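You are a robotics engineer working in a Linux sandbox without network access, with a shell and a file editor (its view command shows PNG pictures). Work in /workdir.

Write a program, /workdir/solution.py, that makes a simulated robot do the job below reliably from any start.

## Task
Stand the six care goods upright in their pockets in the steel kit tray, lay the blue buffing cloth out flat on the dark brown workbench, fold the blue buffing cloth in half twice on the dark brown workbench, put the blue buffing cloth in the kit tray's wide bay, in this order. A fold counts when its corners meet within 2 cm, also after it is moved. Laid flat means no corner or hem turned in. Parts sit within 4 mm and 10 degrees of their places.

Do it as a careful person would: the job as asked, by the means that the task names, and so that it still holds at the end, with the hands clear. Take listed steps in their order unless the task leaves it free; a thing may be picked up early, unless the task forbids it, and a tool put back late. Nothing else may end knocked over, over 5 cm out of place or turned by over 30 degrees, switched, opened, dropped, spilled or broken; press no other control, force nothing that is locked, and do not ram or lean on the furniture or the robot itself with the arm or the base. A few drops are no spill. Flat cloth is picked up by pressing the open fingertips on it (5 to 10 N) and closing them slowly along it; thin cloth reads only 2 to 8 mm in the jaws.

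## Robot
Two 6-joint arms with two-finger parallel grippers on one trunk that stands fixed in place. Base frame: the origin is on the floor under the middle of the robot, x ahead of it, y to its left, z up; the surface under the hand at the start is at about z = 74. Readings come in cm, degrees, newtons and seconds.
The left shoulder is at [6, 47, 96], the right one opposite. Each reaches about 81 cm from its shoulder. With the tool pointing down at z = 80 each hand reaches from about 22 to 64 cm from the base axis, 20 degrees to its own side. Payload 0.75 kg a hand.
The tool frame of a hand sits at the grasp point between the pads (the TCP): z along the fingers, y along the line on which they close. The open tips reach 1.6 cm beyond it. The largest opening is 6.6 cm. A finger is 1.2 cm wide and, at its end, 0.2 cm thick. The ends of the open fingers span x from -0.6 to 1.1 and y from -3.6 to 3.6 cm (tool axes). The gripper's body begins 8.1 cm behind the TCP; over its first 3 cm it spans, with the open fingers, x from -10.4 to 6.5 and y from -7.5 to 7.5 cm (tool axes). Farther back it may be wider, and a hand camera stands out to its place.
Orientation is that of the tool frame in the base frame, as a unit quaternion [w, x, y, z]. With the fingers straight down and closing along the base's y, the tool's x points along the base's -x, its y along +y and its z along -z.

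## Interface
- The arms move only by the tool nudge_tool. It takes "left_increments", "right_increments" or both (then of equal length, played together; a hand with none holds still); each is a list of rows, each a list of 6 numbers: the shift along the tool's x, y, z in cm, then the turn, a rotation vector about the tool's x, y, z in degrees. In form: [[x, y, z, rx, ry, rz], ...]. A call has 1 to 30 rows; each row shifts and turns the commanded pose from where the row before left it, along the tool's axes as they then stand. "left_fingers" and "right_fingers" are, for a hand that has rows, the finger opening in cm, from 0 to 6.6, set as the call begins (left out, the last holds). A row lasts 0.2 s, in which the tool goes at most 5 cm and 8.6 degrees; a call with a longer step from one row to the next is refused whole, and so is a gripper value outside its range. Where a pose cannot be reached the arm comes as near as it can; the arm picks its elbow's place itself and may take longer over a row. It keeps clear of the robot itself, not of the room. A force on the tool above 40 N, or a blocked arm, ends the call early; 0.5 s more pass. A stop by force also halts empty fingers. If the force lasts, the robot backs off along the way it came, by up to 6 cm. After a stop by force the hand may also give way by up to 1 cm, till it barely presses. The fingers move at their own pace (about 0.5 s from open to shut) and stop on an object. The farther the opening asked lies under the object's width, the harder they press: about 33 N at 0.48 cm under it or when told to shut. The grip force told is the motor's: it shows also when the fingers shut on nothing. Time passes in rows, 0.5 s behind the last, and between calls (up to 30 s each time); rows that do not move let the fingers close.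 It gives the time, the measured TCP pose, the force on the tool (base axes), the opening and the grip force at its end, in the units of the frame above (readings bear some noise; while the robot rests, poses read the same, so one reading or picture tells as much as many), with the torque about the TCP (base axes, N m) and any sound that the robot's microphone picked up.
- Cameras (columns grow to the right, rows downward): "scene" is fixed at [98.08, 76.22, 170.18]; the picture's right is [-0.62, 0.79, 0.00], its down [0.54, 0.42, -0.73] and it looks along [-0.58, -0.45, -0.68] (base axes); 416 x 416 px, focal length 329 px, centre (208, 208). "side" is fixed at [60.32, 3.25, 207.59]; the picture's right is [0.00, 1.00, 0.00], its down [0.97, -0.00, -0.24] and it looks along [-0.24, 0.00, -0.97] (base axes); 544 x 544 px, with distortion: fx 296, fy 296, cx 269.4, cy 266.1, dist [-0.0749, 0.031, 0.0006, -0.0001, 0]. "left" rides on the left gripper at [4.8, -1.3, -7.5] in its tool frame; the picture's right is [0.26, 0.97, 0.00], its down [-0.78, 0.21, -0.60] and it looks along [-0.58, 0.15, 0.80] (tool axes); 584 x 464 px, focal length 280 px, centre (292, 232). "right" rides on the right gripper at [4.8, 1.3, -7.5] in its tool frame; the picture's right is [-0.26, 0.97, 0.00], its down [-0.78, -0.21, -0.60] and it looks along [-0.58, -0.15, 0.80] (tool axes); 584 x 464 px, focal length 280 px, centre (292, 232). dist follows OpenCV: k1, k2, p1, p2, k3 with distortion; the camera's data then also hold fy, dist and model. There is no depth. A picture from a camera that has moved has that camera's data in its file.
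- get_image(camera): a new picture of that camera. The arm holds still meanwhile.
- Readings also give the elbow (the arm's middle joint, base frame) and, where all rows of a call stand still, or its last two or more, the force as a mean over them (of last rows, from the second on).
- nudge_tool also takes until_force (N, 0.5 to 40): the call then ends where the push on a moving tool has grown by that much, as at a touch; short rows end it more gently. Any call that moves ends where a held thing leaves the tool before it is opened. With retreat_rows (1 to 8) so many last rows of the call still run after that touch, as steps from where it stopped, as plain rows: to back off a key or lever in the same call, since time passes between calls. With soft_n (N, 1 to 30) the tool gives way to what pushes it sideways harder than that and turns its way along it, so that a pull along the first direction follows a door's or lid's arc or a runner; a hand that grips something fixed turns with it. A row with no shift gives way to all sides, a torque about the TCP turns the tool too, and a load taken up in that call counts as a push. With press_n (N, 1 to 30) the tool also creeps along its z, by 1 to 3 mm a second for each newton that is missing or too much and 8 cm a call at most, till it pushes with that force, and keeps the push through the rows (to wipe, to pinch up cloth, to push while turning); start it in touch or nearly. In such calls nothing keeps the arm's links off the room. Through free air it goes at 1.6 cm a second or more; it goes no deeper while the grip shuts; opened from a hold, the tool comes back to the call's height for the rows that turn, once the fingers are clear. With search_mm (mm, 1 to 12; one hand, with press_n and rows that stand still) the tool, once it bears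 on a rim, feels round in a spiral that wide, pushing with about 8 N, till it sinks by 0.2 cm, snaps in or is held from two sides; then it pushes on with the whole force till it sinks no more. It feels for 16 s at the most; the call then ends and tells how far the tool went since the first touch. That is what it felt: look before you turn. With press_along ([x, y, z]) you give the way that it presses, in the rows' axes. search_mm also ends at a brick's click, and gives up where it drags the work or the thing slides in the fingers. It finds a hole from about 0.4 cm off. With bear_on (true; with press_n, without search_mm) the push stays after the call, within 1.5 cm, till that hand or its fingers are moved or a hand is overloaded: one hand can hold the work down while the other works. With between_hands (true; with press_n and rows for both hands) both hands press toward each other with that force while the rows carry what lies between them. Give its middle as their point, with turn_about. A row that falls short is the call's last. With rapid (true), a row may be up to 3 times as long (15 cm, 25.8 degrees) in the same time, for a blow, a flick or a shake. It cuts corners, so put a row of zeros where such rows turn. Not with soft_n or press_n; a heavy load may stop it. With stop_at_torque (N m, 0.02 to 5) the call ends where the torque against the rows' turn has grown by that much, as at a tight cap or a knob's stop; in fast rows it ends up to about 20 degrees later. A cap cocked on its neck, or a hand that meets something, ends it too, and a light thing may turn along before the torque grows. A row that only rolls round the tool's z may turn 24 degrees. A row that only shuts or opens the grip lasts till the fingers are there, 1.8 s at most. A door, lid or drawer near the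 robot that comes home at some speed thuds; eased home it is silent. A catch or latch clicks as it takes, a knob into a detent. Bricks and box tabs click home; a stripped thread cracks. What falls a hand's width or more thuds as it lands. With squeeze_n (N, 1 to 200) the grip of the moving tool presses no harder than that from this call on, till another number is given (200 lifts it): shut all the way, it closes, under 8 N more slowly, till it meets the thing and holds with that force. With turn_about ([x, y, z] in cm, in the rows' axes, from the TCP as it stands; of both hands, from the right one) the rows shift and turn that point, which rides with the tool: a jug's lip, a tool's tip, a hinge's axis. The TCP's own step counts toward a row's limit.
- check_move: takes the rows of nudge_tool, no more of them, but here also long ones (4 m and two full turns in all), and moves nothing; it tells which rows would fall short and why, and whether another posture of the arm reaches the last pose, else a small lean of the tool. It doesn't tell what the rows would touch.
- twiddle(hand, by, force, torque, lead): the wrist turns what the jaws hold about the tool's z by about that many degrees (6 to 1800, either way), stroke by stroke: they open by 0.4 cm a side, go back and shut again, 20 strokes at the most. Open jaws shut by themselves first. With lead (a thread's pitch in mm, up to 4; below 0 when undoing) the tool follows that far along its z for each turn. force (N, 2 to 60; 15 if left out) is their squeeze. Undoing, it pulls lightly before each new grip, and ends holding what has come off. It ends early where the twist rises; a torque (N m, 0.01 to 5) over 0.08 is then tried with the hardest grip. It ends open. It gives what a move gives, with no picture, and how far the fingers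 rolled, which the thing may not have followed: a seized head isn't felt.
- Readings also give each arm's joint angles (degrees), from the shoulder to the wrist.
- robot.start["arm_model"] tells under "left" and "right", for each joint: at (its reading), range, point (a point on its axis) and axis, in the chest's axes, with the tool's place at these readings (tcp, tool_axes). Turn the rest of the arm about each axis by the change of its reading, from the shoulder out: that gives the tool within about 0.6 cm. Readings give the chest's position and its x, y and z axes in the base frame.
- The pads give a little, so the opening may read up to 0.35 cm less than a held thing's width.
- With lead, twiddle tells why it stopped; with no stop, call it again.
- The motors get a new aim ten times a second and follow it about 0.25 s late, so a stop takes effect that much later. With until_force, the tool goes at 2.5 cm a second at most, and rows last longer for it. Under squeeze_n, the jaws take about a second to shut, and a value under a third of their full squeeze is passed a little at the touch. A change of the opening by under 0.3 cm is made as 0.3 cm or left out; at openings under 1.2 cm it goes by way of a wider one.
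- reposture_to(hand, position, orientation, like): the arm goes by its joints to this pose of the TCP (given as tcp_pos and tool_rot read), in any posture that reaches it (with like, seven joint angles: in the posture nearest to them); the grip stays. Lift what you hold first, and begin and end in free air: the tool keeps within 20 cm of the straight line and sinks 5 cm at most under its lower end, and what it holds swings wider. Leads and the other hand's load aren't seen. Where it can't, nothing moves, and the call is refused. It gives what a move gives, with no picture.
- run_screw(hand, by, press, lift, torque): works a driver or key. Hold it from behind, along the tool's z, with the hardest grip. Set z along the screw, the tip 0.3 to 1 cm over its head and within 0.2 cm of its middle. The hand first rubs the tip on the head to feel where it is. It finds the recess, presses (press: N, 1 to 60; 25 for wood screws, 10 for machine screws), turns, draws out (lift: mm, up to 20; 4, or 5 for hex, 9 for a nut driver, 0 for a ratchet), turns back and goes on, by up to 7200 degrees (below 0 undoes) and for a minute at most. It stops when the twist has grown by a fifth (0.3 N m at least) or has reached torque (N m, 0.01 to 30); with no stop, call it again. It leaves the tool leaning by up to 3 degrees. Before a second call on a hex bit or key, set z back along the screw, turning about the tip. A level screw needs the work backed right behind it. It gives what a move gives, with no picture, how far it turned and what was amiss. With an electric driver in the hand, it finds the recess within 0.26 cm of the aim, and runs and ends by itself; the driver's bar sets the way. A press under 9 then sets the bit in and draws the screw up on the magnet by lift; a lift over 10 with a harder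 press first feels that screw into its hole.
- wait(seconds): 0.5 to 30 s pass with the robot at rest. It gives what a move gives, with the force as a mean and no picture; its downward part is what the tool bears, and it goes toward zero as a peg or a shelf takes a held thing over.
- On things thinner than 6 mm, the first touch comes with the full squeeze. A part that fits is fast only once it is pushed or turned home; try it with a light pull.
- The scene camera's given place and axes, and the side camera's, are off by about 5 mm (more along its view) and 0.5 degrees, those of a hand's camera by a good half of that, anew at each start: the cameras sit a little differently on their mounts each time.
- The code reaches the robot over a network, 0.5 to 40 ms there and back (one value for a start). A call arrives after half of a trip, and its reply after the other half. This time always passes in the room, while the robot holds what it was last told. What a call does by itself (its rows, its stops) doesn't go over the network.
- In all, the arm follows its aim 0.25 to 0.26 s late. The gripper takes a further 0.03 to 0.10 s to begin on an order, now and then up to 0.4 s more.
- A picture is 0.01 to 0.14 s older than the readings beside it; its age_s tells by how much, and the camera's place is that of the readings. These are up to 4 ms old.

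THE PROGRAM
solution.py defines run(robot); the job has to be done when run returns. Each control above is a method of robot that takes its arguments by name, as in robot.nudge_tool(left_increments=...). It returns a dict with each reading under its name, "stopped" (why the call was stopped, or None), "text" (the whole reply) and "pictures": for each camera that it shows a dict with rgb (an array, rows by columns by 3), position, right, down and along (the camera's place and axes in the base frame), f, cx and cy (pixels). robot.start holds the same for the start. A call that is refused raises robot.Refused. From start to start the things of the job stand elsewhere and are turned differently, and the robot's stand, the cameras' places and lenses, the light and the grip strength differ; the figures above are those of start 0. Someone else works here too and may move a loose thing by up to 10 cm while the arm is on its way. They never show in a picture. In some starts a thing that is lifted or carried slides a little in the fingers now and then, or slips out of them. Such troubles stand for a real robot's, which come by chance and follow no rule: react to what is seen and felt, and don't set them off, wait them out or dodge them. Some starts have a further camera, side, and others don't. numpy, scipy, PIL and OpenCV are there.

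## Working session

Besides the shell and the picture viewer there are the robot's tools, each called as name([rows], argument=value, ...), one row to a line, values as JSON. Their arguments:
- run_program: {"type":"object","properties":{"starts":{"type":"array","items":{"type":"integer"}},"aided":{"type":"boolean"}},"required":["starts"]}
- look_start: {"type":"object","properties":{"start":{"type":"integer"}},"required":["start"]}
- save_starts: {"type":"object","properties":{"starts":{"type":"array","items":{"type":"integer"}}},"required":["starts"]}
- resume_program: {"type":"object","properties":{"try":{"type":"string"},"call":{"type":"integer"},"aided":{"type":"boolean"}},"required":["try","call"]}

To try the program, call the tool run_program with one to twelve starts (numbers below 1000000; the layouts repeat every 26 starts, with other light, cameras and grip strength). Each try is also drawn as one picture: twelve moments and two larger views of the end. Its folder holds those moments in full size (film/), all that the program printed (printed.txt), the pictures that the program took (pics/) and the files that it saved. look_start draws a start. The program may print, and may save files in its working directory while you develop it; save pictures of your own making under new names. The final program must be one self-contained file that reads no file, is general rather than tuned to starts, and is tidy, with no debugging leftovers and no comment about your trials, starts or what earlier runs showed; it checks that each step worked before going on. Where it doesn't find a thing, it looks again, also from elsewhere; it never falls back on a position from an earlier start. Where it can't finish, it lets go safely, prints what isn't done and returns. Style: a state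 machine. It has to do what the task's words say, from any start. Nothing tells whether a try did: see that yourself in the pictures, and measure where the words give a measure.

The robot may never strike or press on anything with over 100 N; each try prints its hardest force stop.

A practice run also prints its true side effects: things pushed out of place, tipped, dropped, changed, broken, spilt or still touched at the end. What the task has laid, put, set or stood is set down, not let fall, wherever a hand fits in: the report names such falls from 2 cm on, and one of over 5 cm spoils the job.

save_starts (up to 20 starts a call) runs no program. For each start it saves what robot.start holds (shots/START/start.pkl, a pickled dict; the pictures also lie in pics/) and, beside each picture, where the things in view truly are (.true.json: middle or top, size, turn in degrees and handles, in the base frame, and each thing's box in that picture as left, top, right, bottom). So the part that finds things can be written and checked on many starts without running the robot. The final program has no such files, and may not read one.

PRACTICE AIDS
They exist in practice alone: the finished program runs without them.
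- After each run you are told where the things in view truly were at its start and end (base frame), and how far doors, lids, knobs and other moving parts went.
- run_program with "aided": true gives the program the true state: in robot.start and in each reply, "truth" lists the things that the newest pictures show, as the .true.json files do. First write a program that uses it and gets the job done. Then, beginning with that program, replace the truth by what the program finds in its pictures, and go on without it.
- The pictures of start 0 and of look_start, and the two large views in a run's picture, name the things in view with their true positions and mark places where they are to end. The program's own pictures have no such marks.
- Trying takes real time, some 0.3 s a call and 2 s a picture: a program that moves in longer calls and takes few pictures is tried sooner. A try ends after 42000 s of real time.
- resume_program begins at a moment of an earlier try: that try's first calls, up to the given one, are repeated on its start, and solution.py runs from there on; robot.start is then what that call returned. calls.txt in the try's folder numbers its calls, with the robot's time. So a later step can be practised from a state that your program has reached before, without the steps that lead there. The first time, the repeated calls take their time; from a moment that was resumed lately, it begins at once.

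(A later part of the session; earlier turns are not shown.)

```bash
cd /workdir && cat src/g_sheet.py
```

```text
# ---------------------------------------------------------------- seeing the cloth

LENGTH, WIDTH, CELL, LINE = 38.8, 29.3, 4.85, 0.8
QUARTER = vec(15.5, 20.5)
CLOTH_POINTS = BENCH_CHART.points(BENCH + 0.2)


def over(values, limit):
    return np.maximum(values - limit, 0)


def angle_between(a, b):
    return np.degrees(np.arccos(np.clip(a @ b, -1, 1)))


def on_bench(point):
    return vec(point[0], point[1], BENCH)


def disk(radius):
    size = 2 * int(round(radius / BENCH_CHART.cell)) + 1
    return cv2.getStructuringElement(cv2.MORPH_ELLIPSE, (size, size))


def sharpness(view, points, steepest=0.68):
    """How well a view shows points on the bench: 0 where it does not, or only at a slant."""
    distance = np.linalg.norm(points - view.pose.p, axis=-1)
    steep = (view.pose.p[2] - points[..., 2]) / distance
    return np.where(view.shows(view.project(points)) & (steep > steepest), steep ** 3 / distance, 0)


def cloth_chart(view, points):
    """How much each cell of the bench's chart looks like the cloth, blue or white amid blue, in a view. Glare takes the blue out of white."""
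    tint = view.tint - view.bench_tint.astype(np.float32)
    blueness = tint[..., 1] - tint[..., 0] + 0.15 * np.clip((view.smooth[..., 1] - 225) / 25, 0, 1)
    blue_or_white = np.clip(np.minimum((blueness + 0.3 * tint[..., 2] - 0.42) / 0.3, (blueness - 0.12) / 0.1) + 0.5, 0, 1)
    pixels = view.project(points)
    blue = cv2.morphologyEx((sample(view.likeness("blue"), pixels) > 0.5).astype(np.uint8), cv2.MORPH_OPEN, disk(0.2))
    return sample(blue_or_white, pixels) * cv2.dilate(blue, disk(1.4))


def paleness(view, points):
    """How far from blue a view shows the points."""
    return sample(view.tint[..., 0] - view.tint[..., 1], view.project(points))


def weave_chart(pale):
    """For each cell, a complex number whose angle is four times the heading of the cloth's white lines there."""
    pale = cv2.GaussianBlur(pale, (0, 0), 1.2)
    slope = np.gradient(pale, axis=1) + 1j * np.gradient(pale, axis=0)
    return ndimage.uniform_filter(slope ** 4 / (np.abs(slope) ** 2 + 1e-9), 7)


def white_line(view, point, across):
    """How far across from a point a view shows the white line that runs by it, or None."""
    steps = np.arange(-2.3, 2.31, 0.1)
    points = point + 0.2 * UP + steps[:, None, None] * across + np.arange(-1.6, 1.7, 0.2)[:, None] * np.cross(UP, across)
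    pale = np.median(paleness(view, points), axis=1)
    peak = over(pale, (pale.max() + np.median(pale)) / 2) * (np.abs(steps - steps[pale.argmax()]) < 0.7)
    P('  line %.2f at %.2f' % (pale.max() - np.median(pale), peak @ steps / (peak.sum() + 1e-9)))
    return peak @ steps / peak.sum() if peak.max() > 0.08 else None


def first_lines(white):
    """How far the first white lines are from a corner's short and long hem, by whether these are white themselves."""
    return np.where(white, CELL + LINE / 2, (vec(LENGTH, WIDTH) - LINE / 2) % CELL)


def shortfall(view, tip, along, white):
    """How far a strip's end, held low by the fingers at `tip`, has yet to go `along` to the hem that lies beneath it.

    The held hem shows edge-on, so it is placed by the white lines behind the fingers, where they lie lowest and look nearest."""
    across = np.cross(along, UP) * np.sign(np.cross(along, UP) @ (view.pose.p - tip))
    patch = lambda steps, band, height: on_bench(tip) + height * UP + steps[:, None, None] * along + band[:, None] * across
    behind, ahead = np.arange(-14.6, -4.9, 0.1), np.arange(0.5, 9, 0.2)
    pale = paleness(view, patch(behind, np.arange(-1.5, 3.5, 0.25), 0.7))
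    waves = np.exp(2j * np.pi * (behind + first_lines(white)[0] - 2.1) / CELL) @ over(pale, np.median(pale, axis=0)) ** 2
    waves = waves[np.abs(waves) >= 0.4 * np.median(np.abs(waves))]
    held = 2.1 + (np.angle(waves.sum()) + np.percentile(np.angle(waves * waves.sum().conj()), 80)) / (2 * np.pi) * CELL
    cloth = np.median(cloth_chart(view, patch(ahead, np.arange(0.6, 3.2, 0.2), 0.2)), axis=1)
    beneath = ahead[np.cumsum(cloth - 0.3).argmax()]
    P('  held hem %.1f beneath %.1f' % (held, beneath), ''.join('%d' % (9 * x) for x in cloth))
    return beneath - held


Tip = collections.namedtuple("Tip", "place legs flaw")


class Layers(collections.namedtuple("Layers", "outer top flap")):
    """What shows of the layers at a folded cloth's open corner."""

    def meet_within(self, gap):
        return norm(self.outer - self.top) < gap and not self.flap


class Sheet:
    """The cloth as views show it at some height above the bench, each place taken from the view that shows it best."""

    def __init__(self, world, views=(), height=0.2):
        self.bench, self.height = world.surface(), height
        self.likeness, self.pale, self.sharpness = np.zeros((3, *BENCH_CHART.shape), np.float32)
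        self.mask, self.weave = np.zeros(BENCH_CHART.shape, np.uint8), np.zeros(BENCH_CHART.shape, complex)
        self.area, self.outline, self.depth = 0.0, None, None
        for view in views:
            self.add(view)

    def add(self, view):
        points = BENCH_CHART.points(BENCH + self.height)
        pale, shown = paleness(view, points), sharpness(view, points)
        better = shown > self.sharpness
        for chart, seen in ((self.likeness, cloth_chart(view, points)), (self.pale, pale), (self.weave, weave_chart(pale)), (self.sharpness, shown)):
            chart[better] = seen[better]
        mask = cv2.morphologyEx((cv2.GaussianBlur(self.likeness, (0, 0), 0.7) > 0.5).astype(np.uint8), cv2.MORPH_OPEN, disk(0.4))
        pieces, count = ndimage.label(mask)
        sizes = ndimage.sum(self.bench, pieces, range(1, count + 1)) * BENCH_CHART.cell ** 2
        if count and sizes.max() > 8:
            self.mask = ndimage.binary_fill_holes(pieces == 1 + sizes.argmax()).astype(np.uint8)
            contour = cv2.findContours(self.mask, cv2.RETR_EXTERNAL, cv2.CHAIN_APPROX_NONE)[0][0][:, 0]
            self.outline = np.column_stack([BENCH_CHART.places(contour), np.full(len(contour), BENCH)])
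            self.area = self.mask.sum() * BENCH_CHART.cell ** 2
            self.depth = distance_chart(self.mask == 0) - distance_chart(self.mask == 1)

    def unseen(self):
        """Points to which the cloth may go on beyond what the views show."""
        return CLOTH_POINTS[(cv2.dilate(self.mask, disk(1.0)) > 0) & (self.sharpness == 0)]

    def rectangle(self):
        """The least rectangle round the cloth: a frame with y along its long side, toward the left, and its size."""
        (x, y), size, angle = cv2.minAreaRect(self.outline[:, :2].astype(np.float32))
        return Pose(vec(x, y, BENCH), about_z(wrap(angle + 90 * (size[0] > size[1]), 180))), np.sort(size)

    def corner(self, far, left):
        """Where the cloth's edges meet at a corner of its rectangle, given by signs, and how far it stays from there."""
        frame, size = self.rectangle()
        points = frame.local(self.outline)[:, :2] * (far, left)
        gaps = np.linalg.norm(points - size / 2, axis=1)
        corner = np.percentile(points[gaps < gaps.min() + 4.5], 85, axis=0)
        return frame.apply(np.append(corner * (far, left), 0)), np.linalg.norm(points - corner, axis=1).min()

    def hems_meet(self, far, left):
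        """The same by the hems well away from that corner, which may be turned in."""
        frame, size = self.rectangle()
        points = size / 2 - frame.local(self.outline)[:, :2] * (far, left)
        corner = [np.median(points[np.argsort(np.abs(points[:, 1 - i] - 10) + points[:, i] / 4)[:30], i]) for i in (0, 1)]
        return frame.apply(np.append((size / 2 - corner) * (far, left), 0)), np.linalg.norm(points - corner, axis=1).min()

    def strays(self, size, corner):
        """How far at the most the outline strays from a rectangle of that size: by its corners' places, their cuts, and its dents."""
        signs = np.array([(1, 1), (1, -1), (-1, -1), (-1, 1)])
        corners, cuts = map(np.array, zip(*[corner(*sign) for sign in signs]))
        seen, ideal = (points @ (1, 1j) for points in (corners[:, :2], signs * (size + 0.6) / 2))
        fitted = seen.mean() + ideal * np.exp(1j * np.angle(np.vdot(ideal, seen - seen.mean())))
        edges = np.linspace(corners, np.roll(corners, 1, axis=0), 60).reshape(-1, 3)
        uncut = (spatial.distance.cdist(edges, corners) > 2 * cuts).all(1)
        return vec(np.abs(seen - fitted).max(), cuts.max(), (-on_chart(self.depth, edges) * uncut).max())

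    def turned_in(self, corner, ways):
        """Where the white lines put the flat cloth's corner, whose hems run these ways, and how much of it is missing."""
        steps, band = np.arange(0.5, 1.5, 0.02) * CELL, np.arange(1.2, 1.81, 0.05) * CELL
        for way, across in (ways, ways[::-1], ways):
            pale = np.median(sample(self.pale, BENCH_CHART.cells(corner + steps[:, None, None] * way + band[:, None] * across)), axis=1)
            corner = corner + way * np.angle(over(pale, np.median(pale)) ** 2 @ np.exp(2j * np.pi * steps / CELL)) / (2 * np.pi) * CELL
        points = (self.outline - corner) @ ways.T
        hems = [points[np.abs(points[:, 1 - i] - 1.5 * CELL) < 1.5, i].min(initial=CELL) for i in (0, 1)]
        return corner, max((points - np.clip(hems, -LINE / 2, LINE / 2)).sum(1).min() / np.sqrt(2), max(hems) - LINE / 2)

    def middle_line(self, axis):
        """How far along an axis of its rectangle the flat cloth's middle line lies off its true middle: away from the one hem that is white."""
        (frame, size), whiteness = self.rectangle(), []
        for side in (-1, 1):
            steps = side * (size[axis] / 2 + np.arange(-2.6, 0.6, 0.1))
            cells = BENCH_CHART.cells(frame.p + steps[:, None, None] * frame.R[:, axis] + np.arange(-11, 12, 0.5)[:, None] * frame.R[:, 1 - axis])
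            cloth, pale = sample(self.likeness, cells), sample(self.pale, cells)
            whiteness.append(np.median((cloth ** 2 * (pale - pale.min(0))).sum(0)))
        P('  phase %.1f,%.1f' % tuple(whiteness))
        return LINE / 2 * (1 if whiteness[0] > whiteness[1] else -1)

    def across_weave(self, place, way):
        """How far a direction is from following the white lines round a place, from 0 to 1."""
        points = place + box_points(*[np.arange(-6, 6.1, 0.4)] * 2, (0,))
        weave = on_chart(self.weave, points) * (on_chart(self.depth, points) > 0.8)
        return (abs(weave.sum()) - (weave.sum() * np.exp(-4j * np.radians(heading(way)))).real) / (2 * np.abs(weave).sum() + 1e-3)

    def cut(self, start, way, across):
        """Along a band from `start`, 1.2 to 3.8 cm to one side: the steps from where it meets the cloth on, and its paleness at each."""
        steps = np.arange(-4, 14, 0.1)
        cells = BENCH_CHART.cells(start + steps[:, None, None] * way + np.arange(1.2, 3.9, 0.2)[:, None] * across)
        cloth, pale = (np.median(sample(chart, cells), axis=1) for chart in (self.likeness, self.pale))
        edge = np.cumsum(0.5 - cloth[steps < 6]).argmax() + 1
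        return steps[edge:], pale[edge:]

    def creased_on_line(self, corner, way, across):
        """Whether a crease lies on a white line near a corner, so that no line shows just inside it."""
        pale = self.cut(corner, way, across)[1][:32]
        P('  crease', ''.join('%d' % np.clip((x - pale.min()) * 12, 0, 9) for x in pale))
        return (pale - np.minimum.accumulate(pale)).max() < 0.15

    def outer_corner(self, corner, inward, side):
        """Near a folded cloth's open corner, where the outermost hems of its layers meet."""
        for way, across in ((inward, -side), (-side, inward), (inward, -side)):
            corner = corner + way * (self.cut(corner, way, across)[0][0] - 0.05)
        return corner

    def top_corner(self, corner, inward, side, white):
        """Near there, where the first cross of white lines puts the top layer's corner, and whether it is folded over instead.

        `white` tells which of its hems, that at the end and that at the side, are white themselves."""
        pale = (self.pale - np.median(self.pale[self.mask > 0])) * (self.depth > 0.2)
        pale = cv2.GaussianBlur(pale, (0, 0), 0.25 / BENCH_CHART.cell)
        at = lambda points: ndimage.map_coordinates(pale, np.moveaxis(BENCH_CHART.cells(points), -1, 0)[::-1], order=1)
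        lengths, offsets = first_lines(white), box_points(*[np.arange(-0.9, 3.3, 0.1)] * 2, (0,))[:, :2]
        crosses = corner + (lengths + offsets) @ np.array([inward, -side])
        legs = np.array([[about_z(angle) @ way for angle in range(-24, 25, 3)] for way in (-inward, side)])
        fits = at(crosses[:, None, None, None] + legs[:, :, None] * np.arange(-1.8, 3.9, 0.3)[:, None]).mean(-1)
        best = (fits.max(2).sum(1) - 0.02 * np.linalg.norm(offsets, axis=1)).argmax()
        legs = legs[(0, 1), fits[best].argmax(1)]
        within = at(crosses[best] + box_points(*[np.arange(1.1, 3.7, 0.2)] * 2, (0,))[:, :2] @ legs)
        contrast, stain = fits[best].max(1).min() - np.median(within), within.max() - np.median(within)
        P('  top %.2f %.2f' % (contrast, stain), (crosses[best] + lengths @ legs - corner) @ np.array([inward, -side]).T); self.cross = crosses[best], legs * lengths[:, None]  #D
        return crosses[best] + lengths @ legs, stain > 0.55 * contrast

    def layers(self, corner, inward, side, white):
        """Both of these."""
        outer = self.outer_corner(corner, inward, side)
        return Layers(outer, *self.top_corner(outer, inward, side, white))

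    def tips(self):
        """The outline's convex corners, each with the directions of its two legs and how unlike a true corner it is."""
        ring = np.vstack([self.outline, self.outline[:1]])
        run = np.append(0, np.cumsum(np.linalg.norm(np.diff(ring, axis=0), axis=1)))
        steps = np.arange(0, run[-1], 0.2)
        at = lambda shift: np.column_stack([np.interp(steps + shift, run, ring[:, i], period=run[-1]) for i in range(3)])
        bulge = on_chart(self.depth, (at(-2.5) + at(2.5)) / 2) > 0
        bulge = bulge * np.linalg.norm((at(-2.5) + at(2.5)) / 2 - at(0), axis=1)
        found = np.flatnonzero((bulge == ndimage.maximum_filter1d(bulge, 21, mode="wrap")) & (bulge > 0.6))
        legs = [[unit(at(5 * side)[i] - at(side)[i]) for side in (-1, 1)] for i in found]
        return [Tip(at(0)[i], pair, min(abs(angle_between(*pair) - 90) / 30, 1) + min(over(1.35, bulge[i]) / 0.5, 1))
                for i, pair in zip(found, legs)]

    def alignment(self, start, end, parts=4):
        """How well the white lines on the cloth's side of a line follow it, from -1 to 1: they do along a hem that lies on top."""
        inward = unit(np.cross(end - start, UP))
        inward *= np.sign(inward @ (self.outline.mean(0) - start))
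        points = np.linspace(start, end, 160)[:, None] + np.arange(0, 6, 0.25)[:, None] * inward
        weave = (on_chart(self.weave, points) * (on_chart(self.depth, points) > 1.2)).reshape(parts, -1)
        return np.mean((weave.sum(1) * np.exp(-4j * np.radians(heading(end - start)))).real / (np.abs(weave).sum(1) + 1e-3))

    def true_corners(self):
        """The places of the outline's tips, those first that are square and lie along the white lines."""
        doubt = lambda tip: tip.flaw - sum(self.alignment(tip.place, tip.place + 9 * leg, 1) for leg in tip.legs)
        return [tip.place for tip in sorted(self.tips(), key=doubt)]

    def offset(self, view, point, radius):
        """How far from where it was charted a closer view shows the cloth round a point, or None if it differs."""
        likeness, shown = cloth_chart(view, CLOTH_POINTS), sharpness(view, CLOTH_POINTS, 0.4)
        column, row = np.round(BENCH_CHART.cells(point)).astype(int)
        half, reach = int(radius / BENCH_CHART.cell), 20
        around = lambda chart, size: cv2.getRectSubPix(np.float32(chart), (2 * size + 1,) * 2, (float(column), float(row)))
        weight = around(shown > 0, half) * disk(half * BENCH_CHART.cell)
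        misfit = cv2.matchTemplate(around(self.likeness, half + reach), around(likeness, half), cv2.TM_SQDIFF, mask=weight)
        shifts = np.stack(np.meshgrid(*[np.arange(-reach, reach + 1)] * 2), -1) * BENCH_CHART.cell
        misfit = misfit * BENCH_CHART.cell ** 2 + 0.3 * np.linalg.norm(shifts, axis=2)
        share = np.exp((misfit.min() - misfit) / 0.3)
        shift = (shifts * share[..., None]).sum((0, 1)) / share.sum()
        cloth = (around(likeness, half) * weight).sum() * BENCH_CHART.cell ** 2
        P('  offset', -shift, 'misfit %.1f cloth %.0f' % (misfit.min(), cloth))
        return flat(-shift) if misfit.min() < 2 + radius and norm(shift) < 3.6 and cloth > 6 else None
```

```bash
cd /workdir && cat src/h_hold.py
```

```text
# ---------------------------------------------------------------- holding the cloth

FINGERTIP = vec(0.35, 0, TIP)
JOINT_SOFTNESS = vec(0.16, 0.16, 0.19, 0.5, 0.5, 0.5)
LEANS = np.arange(0.0, 72.0)
SPREAD, SWEEP = 4.0, 1.5


def tips_at(point, R):
    return Pose(point - R @ FINGERTIP, R)


def lean_needed(arm, point, R, axis, reach):
    """The least turn of the tool about `axis` through its tips that brings the wrist within `reach`."""
    back = R @ (arm.model.wrist - FINGERTIP)
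    along, angles = axis * (axis @ back), np.radians(LEANS)[:, None]
    wrists = point + along + (back - along) * np.cos(angles) + np.cross(axis, back) * np.sin(angles)
    wrists = arm.base_fault(arm.errors).local(wrists)
    bent = arm.model.posture(wrists)[:, 1] - arm.errors[1] < arm.model.limits[1, 1] - 2.5
    easy = bent & (np.linalg.norm(wrists - arm.shoulder, axis=1) < reach)
    return LEANS[easy.argmax() if easy.any() else -1]


def reaching(arm, point, R):
    """The tool with its tips at the point and axes R, leaning away from its shoulder as far as it has to."""
    axis = np.cross(unit(flat(point - arm.shoulder)), UP)
    return tips_at(point, turn(lean_needed(arm, point, R, axis, 57.0) * axis) @ R)


@functools.lru_cache(maxsize=None)
def snug_cloud(opening):
    """The gripper's points without the corners of its body's bounds, which its rail and its brackets leave empty."""
    cloud = gripper_cloud(opening)
    return cloud[(np.abs(cloud[:, :2]) < (4.3, 3.1)).any(1)]


@functools.lru_cache(maxsize=None)
def gripper_tree():
    return spatial.cKDTree(gripper_cloud(SPREAD))


def arms_apart(joints):
    """The gap between the arms at the given joint angles."""
    if len(joints) < 2:
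        return np.inf
    tools = [arm.tool_at(q) for arm, q in joints.items()]
    limbs = [np.linspace(tool.apply(arm.model.wrist), arm.model.chain(q + arm.errors[:6])[1][2], 7)
             for tool, (arm, q) in zip(tools, joints.items())]
    hands = gripper_tree().query(tools[0].local(tools[1].apply(gripper_cloud(SPREAD))))[0].min()
    forearms = [gripper_tree().query(tool.local(limb))[0].min() - 5.5 for tool, limb in zip(tools, limbs[::-1])]
    return min(hands, *forearms, spatial.distance.cdist(*limbs).min() - 11)


def passage(world, joints, stages, room=0.3, opening=3.0):
    """The arms' joints after they have gone from `joints` through stages of poses, or None if they cannot."""
    joints = dict(joints)
    for stage in stages:
        for arm, pose in zip(joints, stage):
            path = arm.line([pose], 3.0, seed=joints[arm])
            if path is None or any(q[4] < 10 or abs(q[5]) > 172 for q in path):
                WHY['joints ' + arm.side] += 1
                return None
            if world.gaps(pose.apply(snug_cloud(opening)))[1:].min() < room:
                WHY['room %s %s' % (arm.side, 'walls foam plate bin rags t t t t t t t'.split()[world.gaps(pose.apply(snug_cloud(opening)))[1:].argmin()])] += 1
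                return None
            joints[arm] = path[-1]
        if arms_apart(joints) < 1.5:
            WHY['apart'] += 1
            return None
    return joints


class Pinch:
    """How a hand sets its open fingertips on the cloth round a point, with its camera facing `yaw`.

    It leans about the line of its fingertips as far as reach and room ask; `joints` is None where no lean will do.
    A `roll` lets it reach farther, but then only one fingertip bears."""

    def __init__(self, world, arm, point, yaw, eye_distance=18.0, roll=0.0):
        self.world, self.arm, self.point, self.yaw = world, arm, on_bench(point), yaw
        self.level, self.eye_distance, self.roll = pointing_down(yaw), eye_distance, roll
        axis, roll_axis = (np.cross(way * np.sign(way @ (self.point - arm.shoulder)), UP) for way in self.level.T[:2])
        rolled = turn(roll * roll_axis) @ self.level
        least, self.joints = lean_needed(arm, self.point, rolled, axis, 57.5), None
        for self.lean in [lean for lean in (least, least + 10, least + 20, least + 30) if lean <= 48] + [-5, -12, -24] * int(least == 0):
            R = turn(self.lean * axis) @ rolled
            edge = vec(0.5 * np.clip(-R[2, 0] / 0.15, -1, 1), 0, 0)
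            self.tool = Pose(self.point + 0.2 * UP - R @ (FINGERTIP + edge), R)
            self.gap = min(world.gaps(self.tool.apply(snug_cloud(SPREAD)))[1:].min(), self.tool.apply(GRIPPER[-8:])[:, 2].min() - BENCH - 0.8)
            self.joints = arm.joints_for(self.tool, np.zeros(6)) if self.gap > 0.8 else None
            if self.joints is not None:
                break

    def shifted(self, shift):
        return Pinch(self.world, self.arm, self.point + shift, self.yaw, self.eye_distance, self.roll)

    def nudged(self, shift):
        """The shifted pinch if the hand reaches it, else this one."""
        pinch = self.shifted(shift)
        return self if pinch.joints is None else pinch

    def sideways(self, way):
        """The direction in which the fingers close, as far as it goes that way."""
        closing = self.level[:, 1]
        return closing * np.clip(1.5 * closing @ unit(way), -1, 1)

    def pressing(self, force):
        """Joints at which the fingertips bear down with about that force."""
        return self.joints - 0.46 * force * JOINT_SOFTNESS * self.arm.model.jacobian(self.joints)[1][2]

    def lookout_joints(self):
        """Joints above the pinch at which the camera looks at its place, or None."""
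        tool = Pose(self.point - self.tool.R @ self.arm.mount.apply(self.eye_distance * unit((0, -0.4, 1))), self.tool.R)
        for height in (8, 11, 14):
            tool = tool.shifted(over(BENCH + height, tool.apply(FINGERTIP)[2]) * UP)
            if self.world.gaps(tool.apply(gripper_cloud(OPEN))).min() > 1.0:
                return self.arm.joints_for(tool, self.joints)
        return None

    def cost(self):
        """How awkward the pinch is; infinite where the hand does not reach or fit, with some reach to spare."""
        if self.joints is None or abs(self.joints[5]) > 165 or self.joints[4] < 12 or self.lookout_joints is None \
                or self.shifted(1.8 * unit(flat(self.point - self.arm.shoulder))).joints is None:
            return np.inf
        return (self.lean / 25) ** 2 + 0.6 * over(2.5, self.gap) + over(abs(self.joints[5]), 90) / 60


class Carry:
    """One or two hands that carry the cloth together, to stations: their middle's x, y and z, their turn and their span.

    A single hand leads the cloth away from a point `behind` it."""

    def __init__(self, pinches, behind=None):
        self.pinches, self.arms = pinches, [pinch.arm for pinch in pinches]
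        self.behind = behind
        self.middle = np.mean([pinch.point for pinch in pinches], axis=0)
        self.line = pinches[0].point - (pinches[-1].point if behind is None else behind)
        self.station = vec(*self.middle[:2], BENCH + 2.2, 0, norm(pinches[0].point - pinches[-1].point))

    def tips(self, station):
        return [station[:3] + about_z(station[3]) @ unit(pinch.point - self.middle) * station[4] / 2 for pinch in self.pinches]

    def stages(self, stations, step=4.0):
        """The tools' poses on the way through the stations."""
        fine = [self.station]
        for end in stations:
            change = np.abs(end - fine[-1])
            fine += list(np.linspace(fine[-1], end, int(max(norm(change[:3]), change[3] / 3, change[4] / 2) / step) + 2)[1:])
        return [[reaching(pinch.arm, tip, about_z(station[3]) @ pinch.level) for pinch, tip in zip(self.pinches, self.tips(station))]
                for station in fine[1:]]

    def passable(self, world, stations):
        return passage(world, {pinch.arm: pinch.joints for pinch in self.pinches}, self.stages(stations, 6.0)) is not None


@dataclasses.dataclass
class FaceGrip:
    """How a hand takes all the layers of a folded cloth near an open corner, `inset` from its `side` and `depth` inside its hem.

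    A stroke raises the end into an arch. The hand then lies over, slides its lower finger in under the arch and shuts."""

    world: World
    arm: Arm
    stroker: Arm
    corner: np.ndarray
    inward: np.ndarray
    side: np.ndarray
    inset: float
    depth: float
    gathered: float
    facing: float
    askew: float

    ROLL, GAPE = 60.0, 6.0

    def __post_init__(self):
        self.hem = self.corner - self.inset * self.side
        self.way = about_z(self.askew * np.cross(self.side, self.inward)[2]) @ self.inward
        self.level, self.axis = pointing_down(heading(self.way) + self.facing), np.cross(self.way, UP)

    def stroke(self):
        deep = (1.4 + OPEN / 2 * abs(self.way @ self.side)) / (self.way @ self.inward)
        return Pinch(self.world, self.stroker, self.hem + deep * self.way, heading(self.way) + 180 * (self.stroker is not self.arm), 20.0)

    def shifted(self, shift):
        return dataclasses.replace(self, corner=self.corner + shift)

    def pose(self, point, roll, spin=0.0):
        """The tool with its tips at a point, lying over by `roll` and turned about the vertical by `spin`."""
        return reaching(self.arm, point, about_z(spin) @ turn(roll * self.axis) @ self.level)

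    def lower_tip(self, depth, height):
        """The open tool lying over with its lower fingertip so far inside the hem and above the bench."""
        R = turn(self.ROLL * self.axis) @ self.level
        return Pose(self.hem + depth * self.way + height * UP - R @ (FINGERTIP - vec(0, np.sign(R[2, 1]) * self.GAPE / 2, 0)), R)

    def tip_of(self, tool):
        """How far inside the hem and above the bench the open tool's lower fingertip is."""
        tip = tool.apply(FINGERTIP - vec(0, np.sign(tool.R[2, 1]) * self.GAPE / 2, 0)) - self.hem
        return vec(tip @ self.way, tip[2])

    def lying_over(self):
        return [self.pose(self.hem - 3 * self.way + 5 * UP, 0.5 * self.ROLL), self.lower_tip(-2.2, 1.5), self.lower_tip(-1.6, 0.5)]

    def shut(self):
        return tips_at(self.hem + self.depth * self.way + 1.1 * UP, turn(48 * self.axis) @ self.level)

    def joints_when_in(self):
        """The joints with the finger under the arch, or None if the hand does not reach or fit on the way there."""
        if not np.isfinite(self.stroke.cost):
            WHY['stroke ' + self.arm.side] += 1
            return None
        poses = [*self.lying_over(), self.lower_tip(-1.1, -0.1), self.lower_tip(self.depth, 0.5)]
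        joints = self.arm.joints_for(poses[0], np.zeros(6))
        return None if joints is None else passage(self.world, {self.arm: joints}, [[pose] for pose in poses], 1.0)


class Hands:
    """What the hands do with the cloth."""

    def __init__(self, body, calibration):
        self.body, self.calibration = body, calibration
        self.taken_at, self.pinches, self.blanks = {}, {}, {}

    def outlook(self, arm, joints):
        """The view that the open hand would have at these joints."""
        if arm not in self.blanks:
            self.body.set_fingers([arm], OPEN, squeeze_n=200)
            self.blanks[arm] = self.body.look(arm)
        view = copy.copy(self.blanks[arm])
        view.pose = arm.camera_at(joints)[0]
        return view

    def overlook(self, arm, points, clear=82.0):
        """Joints from which a hand sees all the points as well as it can."""
        aims = points.mean(0) + box_points((-4, 0, 4), (-4, 0, 4), (0,))[::2]
        options = [q for aim in aims for q in arm.viewpoints(aim, (22, 27, 33, 40), clear)]
        if not options:
            raise Trouble("the %s hand cannot see the cloth" % arm.side)
        return max(options, key=lambda q: np.log(sharpness(self.outlook(arm, q), points) + 1e-4).sum())

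    def look_from(self, arm, joints):
        self.body.rise(arm, 82)
        self.body.travel(arm, joints, 86, OPEN)
        return self.body.look(arm)

    def look_for(self, sheet, arm, joints, point, radius):
        """Look from these joints. Returns the view and how far from its charted place it shows the cloth round a point."""
        view = self.look_from(arm, joints)
        shift = sheet.offset(view, point, radius)
        if shift is None:
            raise Trouble("the cloth does not lie as it was seen")
        return view, shift

    def glance(self, sheet, arm, corner, inward, side):
        """The same from above a folded cloth's corner."""
        steps = np.arange(-2.5, 9, 1.4)
        self.body.park(self.body.other(arm))
        joints = self.overlook(arm, corner + box_points(steps, steps, (0,))[:, :2] @ np.array([inward, -side]))
        return self.look_for(sheet, arm, joints, corner, 6.0)

    def sight(self, sheet, pinch, point):
        """From above a pinch, see how far from its charted place the cloth round a point lies."""
        return self.look_for(sheet, pinch.arm, pinch.lookout_joints, point, 6.0)[1]

    def sight_line(self, sheet, pinch, hem, aside):
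        """The same for a pinch that is to be so far aside from the middle of the flat cloth's short hem, by the white line there."""
        view, shift = self.look_for(sheet, pinch.arm, pinch.lookout_joints, hem, 17.0)
        across = sheet.rectangle()[0].R[:, 0]
        line = white_line(view, pinch.point + shift + 0.7 * unit(pinch.point - hem), across)
        return shift + across * (aside if line is None else line - sheet.middle_line(0) + aside)

    def press(self, pinch, opening, force):
        """Set the fingertips down on the cloth; on the bench, that also tells how high they truly are."""
        body, arm = self.body, pinch.arm
        if pinch.joints is None:
            raise Trouble("the %s hand does not reach the cloth" % arm.side)
        body.move(arm, [pinch.tool.shifted(4 * UP), pinch.tool.shifted(1.2 * UP)], 2.5, opening)
        body.settle([arm], 0.22)
        self.slide([pinch], None, force)
        P('  pressed', arm.side, 'lean', pinch.lean, (arm.tool.p - pinch.tool.p).round(1), 'F', arm.force[2])
        if pinch.world.level_at(pinch.point) == BENCH:
            self.calibration.touch(arm, arm.tool.p[2] - pinch.tool.p[2] - 0.1)

    def slide(self, pinches, opening, force):
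        """Set the fingers' opening while the hands go on to pinches close by, bearing down."""
        paths = {pinch.arm: np.linspace(pinch.arm.goal, pinch.pressing(force), 5)[1:] for pinch in pinches}
        self.body.follow(paths, opening, free=False, squeeze_n=60)

    def pinch(self, pinch, inward):
        """Press the open fingertips on the cloth, draw the outer one to the inner one and lift a little. Returns the pinch then.

        The closing fingers push the soft arm aside. It lifts from where it then is, since springing back would pleat the cloth."""
        body, arm = self.body, pinch.arm
        for force, least in ((7, 0.16), (9, 0.12)):
            self.press(pinch, SPREAD, force)
            shut = pinch.nudged(pinch.sideways(inward) * SPREAD / 2)
            self.taken_at[arm] = shut.tool
            with contextlib.suppress(Slip):
                self.slide([shut], 0.0, force)
            P('  aside', flat(arm.tool.p - shut.tool.p)[:2], (arm.tool.p - shut.tool.p)[2].round(2))
            shut = shut.nudged(flat(arm.tool.p - shut.tool.p))
            with contextlib.suppress(Slip):
                body.follow({arm: [shut.pressing(4)] + (arm.line([shut.tool.shifted(2 * UP)], 1.0, seed=shut.joints) or [])}, 0.0, free=False)
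            P('  pinched', arm.side, arm.opening, flat(arm.tool.p - shut.tool.p)[:2])
            if self.holding(arm, least):
                self.pinches[arm] = shut
                return shut
        raise Trouble("the %s hand does not get hold of the cloth" % arm.side)

    def arch(self, grip):
        """Gather the end into an arch that is high enough to stand by itself."""
        body, arm = self.body, grip.stroker
        self.press(grip.stroke, OPEN, 5.5)
        with contextlib.suppress(Slip):
            body.follow({arm: [arm.goal] * 2}, grip.gathered, free=False, squeeze_n=200)
        with contextlib.suppress(Slip):
            body.move(arm, [grip.stroke.tool.shifted(1.3 * UP)], 1.0, grip.gathered + 0.5, free=False)
        body.move(arm, [grip.stroke.tool.shifted(3.5 * UP)], 1.5, OPEN, free=False)

    def smooth(self, pinch):
        """Press the fingertips astride an arch and part them, so that it lies flat again."""
        self.set_down_on(pinch, 2.5)
        self.body.follow({pinch.arm: [pinch.arm.goal] * 3}, OPEN, free=False)
        self.body.move(pinch.arm, [pinch.tool.shifted(4 * UP)], 1.5, free=False)

    def pat(self, world, arm, corner, inward, start):
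        """Push a corner that may stand up outward with the shut fingertips, from so far inside it, and press it down."""
        body = self.body
        for yaw in heading(corner - arm.shoulder) + vec(0, 45, -45, 90, -90, 135, -135):
            above, *poses = (reaching(arm, corner + inside * inward + height * UP, pointing_down(yaw))
                             for inside, height in ((start, 6), (start, 1.2), (0.8, 0.95), (0.8, 0.0), (0.8, 5)))
            joints = arm.joints_for(above, np.zeros(6))
            if joints is not None and passage(world, {arm: joints}, [[pose] for pose in poses], 0.3, 1.0):
                body.rise(arm, 82)
                body.travel(arm, joints, 84, 0.8)
                body.move(arm, poses[:1], 1.5)
                body.settle([arm], 0.25, 2)
                P('  pat', arm.side, (arm.tool.p - poses[0].p).round(1), arm.force[2])
                body.move(arm, poses[1:3], 0.5, free=False)
                P('  pat', arm.side, (arm.tool.p - poses[2].p).round(1), arm.force[2])
                body.move(arm, poses[3:], 1.5, free=False)
                return
        P('  no pat')

    def stroke(self, pinches, force):
        """Take a hand that bears on the cloth along through pinches, and lift it."""
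        arm, last = pinches[0].arm, pinches[-1].tool
        self.body.follow({arm: [pinch.pressing(force) for pinch in pinches + pinches[-1:]]}, free=False)
        P('  stroke', arm.side, (arm.tool.p - last.p).round(1))
        self.body.move(arm, [last.shifted(2 * UP), last.shifted(5 * UP)], 1.5, free=False)

    def slide_under(self, grip):
        """Feel for the bench with the lower finger, and slide it along the bench in under the arch."""
        body, arm = self.body, grip.arm
        body.settle([arm], 0.2)
        CLOTH('arch', grip)
        body.move(arm, [grip.lower_tip(-1.4, -0.8)], 0.4, free=False)
        floor = grip.tip_of(arm.tool)[1]
        P('  touch', grip.tip_of(arm.tool), arm.force)
        body.move(arm, [grip.lower_tip(-1.2, floor - 0.25), grip.lower_tip(grip.depth - 1.1, floor - 0.25)], 0.5, free=False)
        P('  slid', grip.tip_of(arm.tool), arm.force)
        lag = np.clip(grip.depth - 1.1 - grip.tip_of(arm.tool)[0], 0, 1.2)
        body.move(arm, [grip.lower_tip(grip.depth - 1.1 + lag, floor - 0.1), grip.lower_tip(grip.depth + lag / 2, floor + 0.6)], 0.5, free=False)
        P('  in', grip.tip_of(arm.tool))

    def shut_on(self, grip, thickness):
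        """Lie over, slide in and shut the fingers. If they hold less than that thickness, a layer is left out, and they open again."""
        body, arm = self.body, grip.arm
        body.move(arm, grip.lying_over(), 2.5, grip.GAPE)
        self.slide_under(grip)
        body.follow({arm: arm.line([grip.shut()], 1.0, 3)}, 0.0, free=False)
        CLOTH('shut %.2f' % arm.opening, grip)
        if not thickness < arm.opening < 2.0:
            body.follow({arm: arm.line([grip.lower_tip(grip.depth - 0.5, 0.6)], 1.0, 3)}, grip.GAPE, free=False)
            raise Trouble("the fingers do not hold all the layers")
        self.taken_at[arm], self.pinches[arm] = grip.shut(), None

    def take_by_faces(self, sheet, grip, thickness):
        """Take a folded cloth's end, each hand after a look of its own, or else leave it smooth. Returns the grip as it then is."""
        body, arm, stroker = self.body, grip.arm, grip.stroker
        own = None if stroker is arm else self.glance(sheet, arm, grip.corner, grip.inward, grip.side)[1]
        body.park(body.other(stroker))
        stroked = grip.shifted(self.sight(sheet, grip.stroke, grip.corner))
        self.arch(stroked)
        grip = stroked if own is None else grip.shifted(own)
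        try:
            if own is not None:
                body.park(stroker)
                body.travel(arm, arm.joints_for(grip.lying_over()[0].shifted(5 * UP), np.zeros(6)), 86)
            self.shut_on(grip, thickness)
        except Trouble:
            if arm.tool.p[2] < BENCH + 6:
                body.move(arm, [grip.lower_tip(-2.2, 1.4), grip.lying_over()[0]], 1.0, grip.GAPE, free=False)
            body.park(body.other(stroker))
            self.smooth(stroked.stroke)
            raise
        return grip

    def set_down_on(self, pinch, opening):
        """Come over a pinch and bear lightly on the cloth there with the open fingertips."""
        self.body.rise(pinch.arm, 82)
        above = (pinch.arm.joints_for(pinch.tool.shifted(height * UP), pinch.joints) for height in (7, 5, 4))
        self.body.travel(pinch.arm, next((q for q in above if q is not None), None), 81, opening)
        self.press(pinch, opening, 4.5)

    def lay_down(self, arm, laying, leaving):
        """Take the cloth through the poses, open the fingers and withdraw."""
        self.body.move(arm, laying, 2.0, free=False)
        if not self.holding(arm):
            raise Trouble("the cloth has left the fingers")
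        self.body.follow({arm: arm.line([laying[-1].shifted(0.45 * UP)], 1.0, 2)}, 2.2, free=False)
        self.taken_at.clear()
        self.body.move(arm, leaving, 1.5, free=False)

    def holding(self, arm, least=0.12):
        return arm in self.taken_at and least < arm.opening < 2.0

    def carry(self, carry, stations, step=2.5):
        self.body.move_both(dict(zip(carry.arms, zip(*carry.stages(stations)))), step, free=False)
        carry.station = stations[-1]
        if not all(self.holding(arm) for arm in carry.arms):
            raise Trouble("the cloth has left the fingers")

    def stretch(self, carry, step, most):
        """Part the hands until the cloth between them holds them back; let it come to rest at that span, and return it."""
        while True:
            span = norm(np.subtract(*[arm.tool.apply(FINGERTIP) for arm in carry.arms]))
            P('  span %.1f lag %.2f' % (span, carry.station[4] - span))
            step = 1.2 if carry.station[4] - span > 0.45 else step
            if carry.station[4] - span > 0.75 or carry.station[4] + step > most:
                break
            self.carry(carry, [carry.station + vec(0, 0, 0, 0, step)])
        self.carry(carry, [vec(*carry.station[:4], span)])
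        self.body.wait(1.0)
        return span

    def iron(self, strokes):
        """Land the fingertips and part them under pressure, so that the pinched pleats lie flat again."""
        fitting = [all(pinch.joints is not None for pinch in stroke) for stroke in strokes]
        P('  iron', fitting)
        self.body.move_both({landed.arm: [reaching(landed.arm, landed.point + 1.2 * UP, landed.level) if not fits
                                          else landed.tool.shifted(0.4 * UP)] for (landed, _), fits in zip(strokes, fitting)}, 1.5, free=False)
        for pinches, opening in zip(zip(*itertools.compress(strokes, fitting)), (None, SPREAD + 0.4)):
            self.slide(pinches, opening, 4)

    def let_go(self, carry, opening):
        """Open the fingers and draw them up and away."""
        self.body.set_fingers(carry.arms, opening)
        self.taken_at.clear()
        paths = {}
        for arm, tip in zip(carry.arms, carry.tips(carry.station)):
            tool, away = arm.tool_at(arm.goal), unit(flat(arm.shoulder - tip))
            paths[arm] = [tool.shifted(3 * UP + away), tool.shifted(10 * UP + 5 * away)]
        self.body.move_both(paths, 1.5, free=False)

    def put_back(self):
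        """Lower what the hands hold to where they took it, let go, and rise."""
        body = self.body
        tools = {arm: tool for arm, tool in self.taken_at.items() if self.holding(arm, 0.02)}
        if tools:
            above = lambda arm: tools[arm].shifted(max(arm.tool.p[2] - tools[arm].p[2], 2) * UP)
            far = [arm for arm in tools if norm(flat(arm.tool.p - tools[arm].p)) > 8]
            if far and len(tools) == 1:
                body.rise(far[0], BENCH + 29)
            for stage in (above, lambda arm: tools[arm].shifted(0.8 * UP)):
                goals = {arm: arm.joints_for(stage(arm), np.zeros(6)) for arm in tools}
                if all(q is not None for q in goals.values()):
                    count = max(len(arm.sweep(q)) for arm, q in goals.items())
                    body.follow({arm: np.linspace(arm.goal, q, 2 * count + 1)[1:] for arm, q in goals.items()}, free=False)
        body.set_fingers(body.arms, SPREAD, squeeze_n=200)
        self.taken_at.clear()
        for arm in body.arms:
            body.rise(arm)
```

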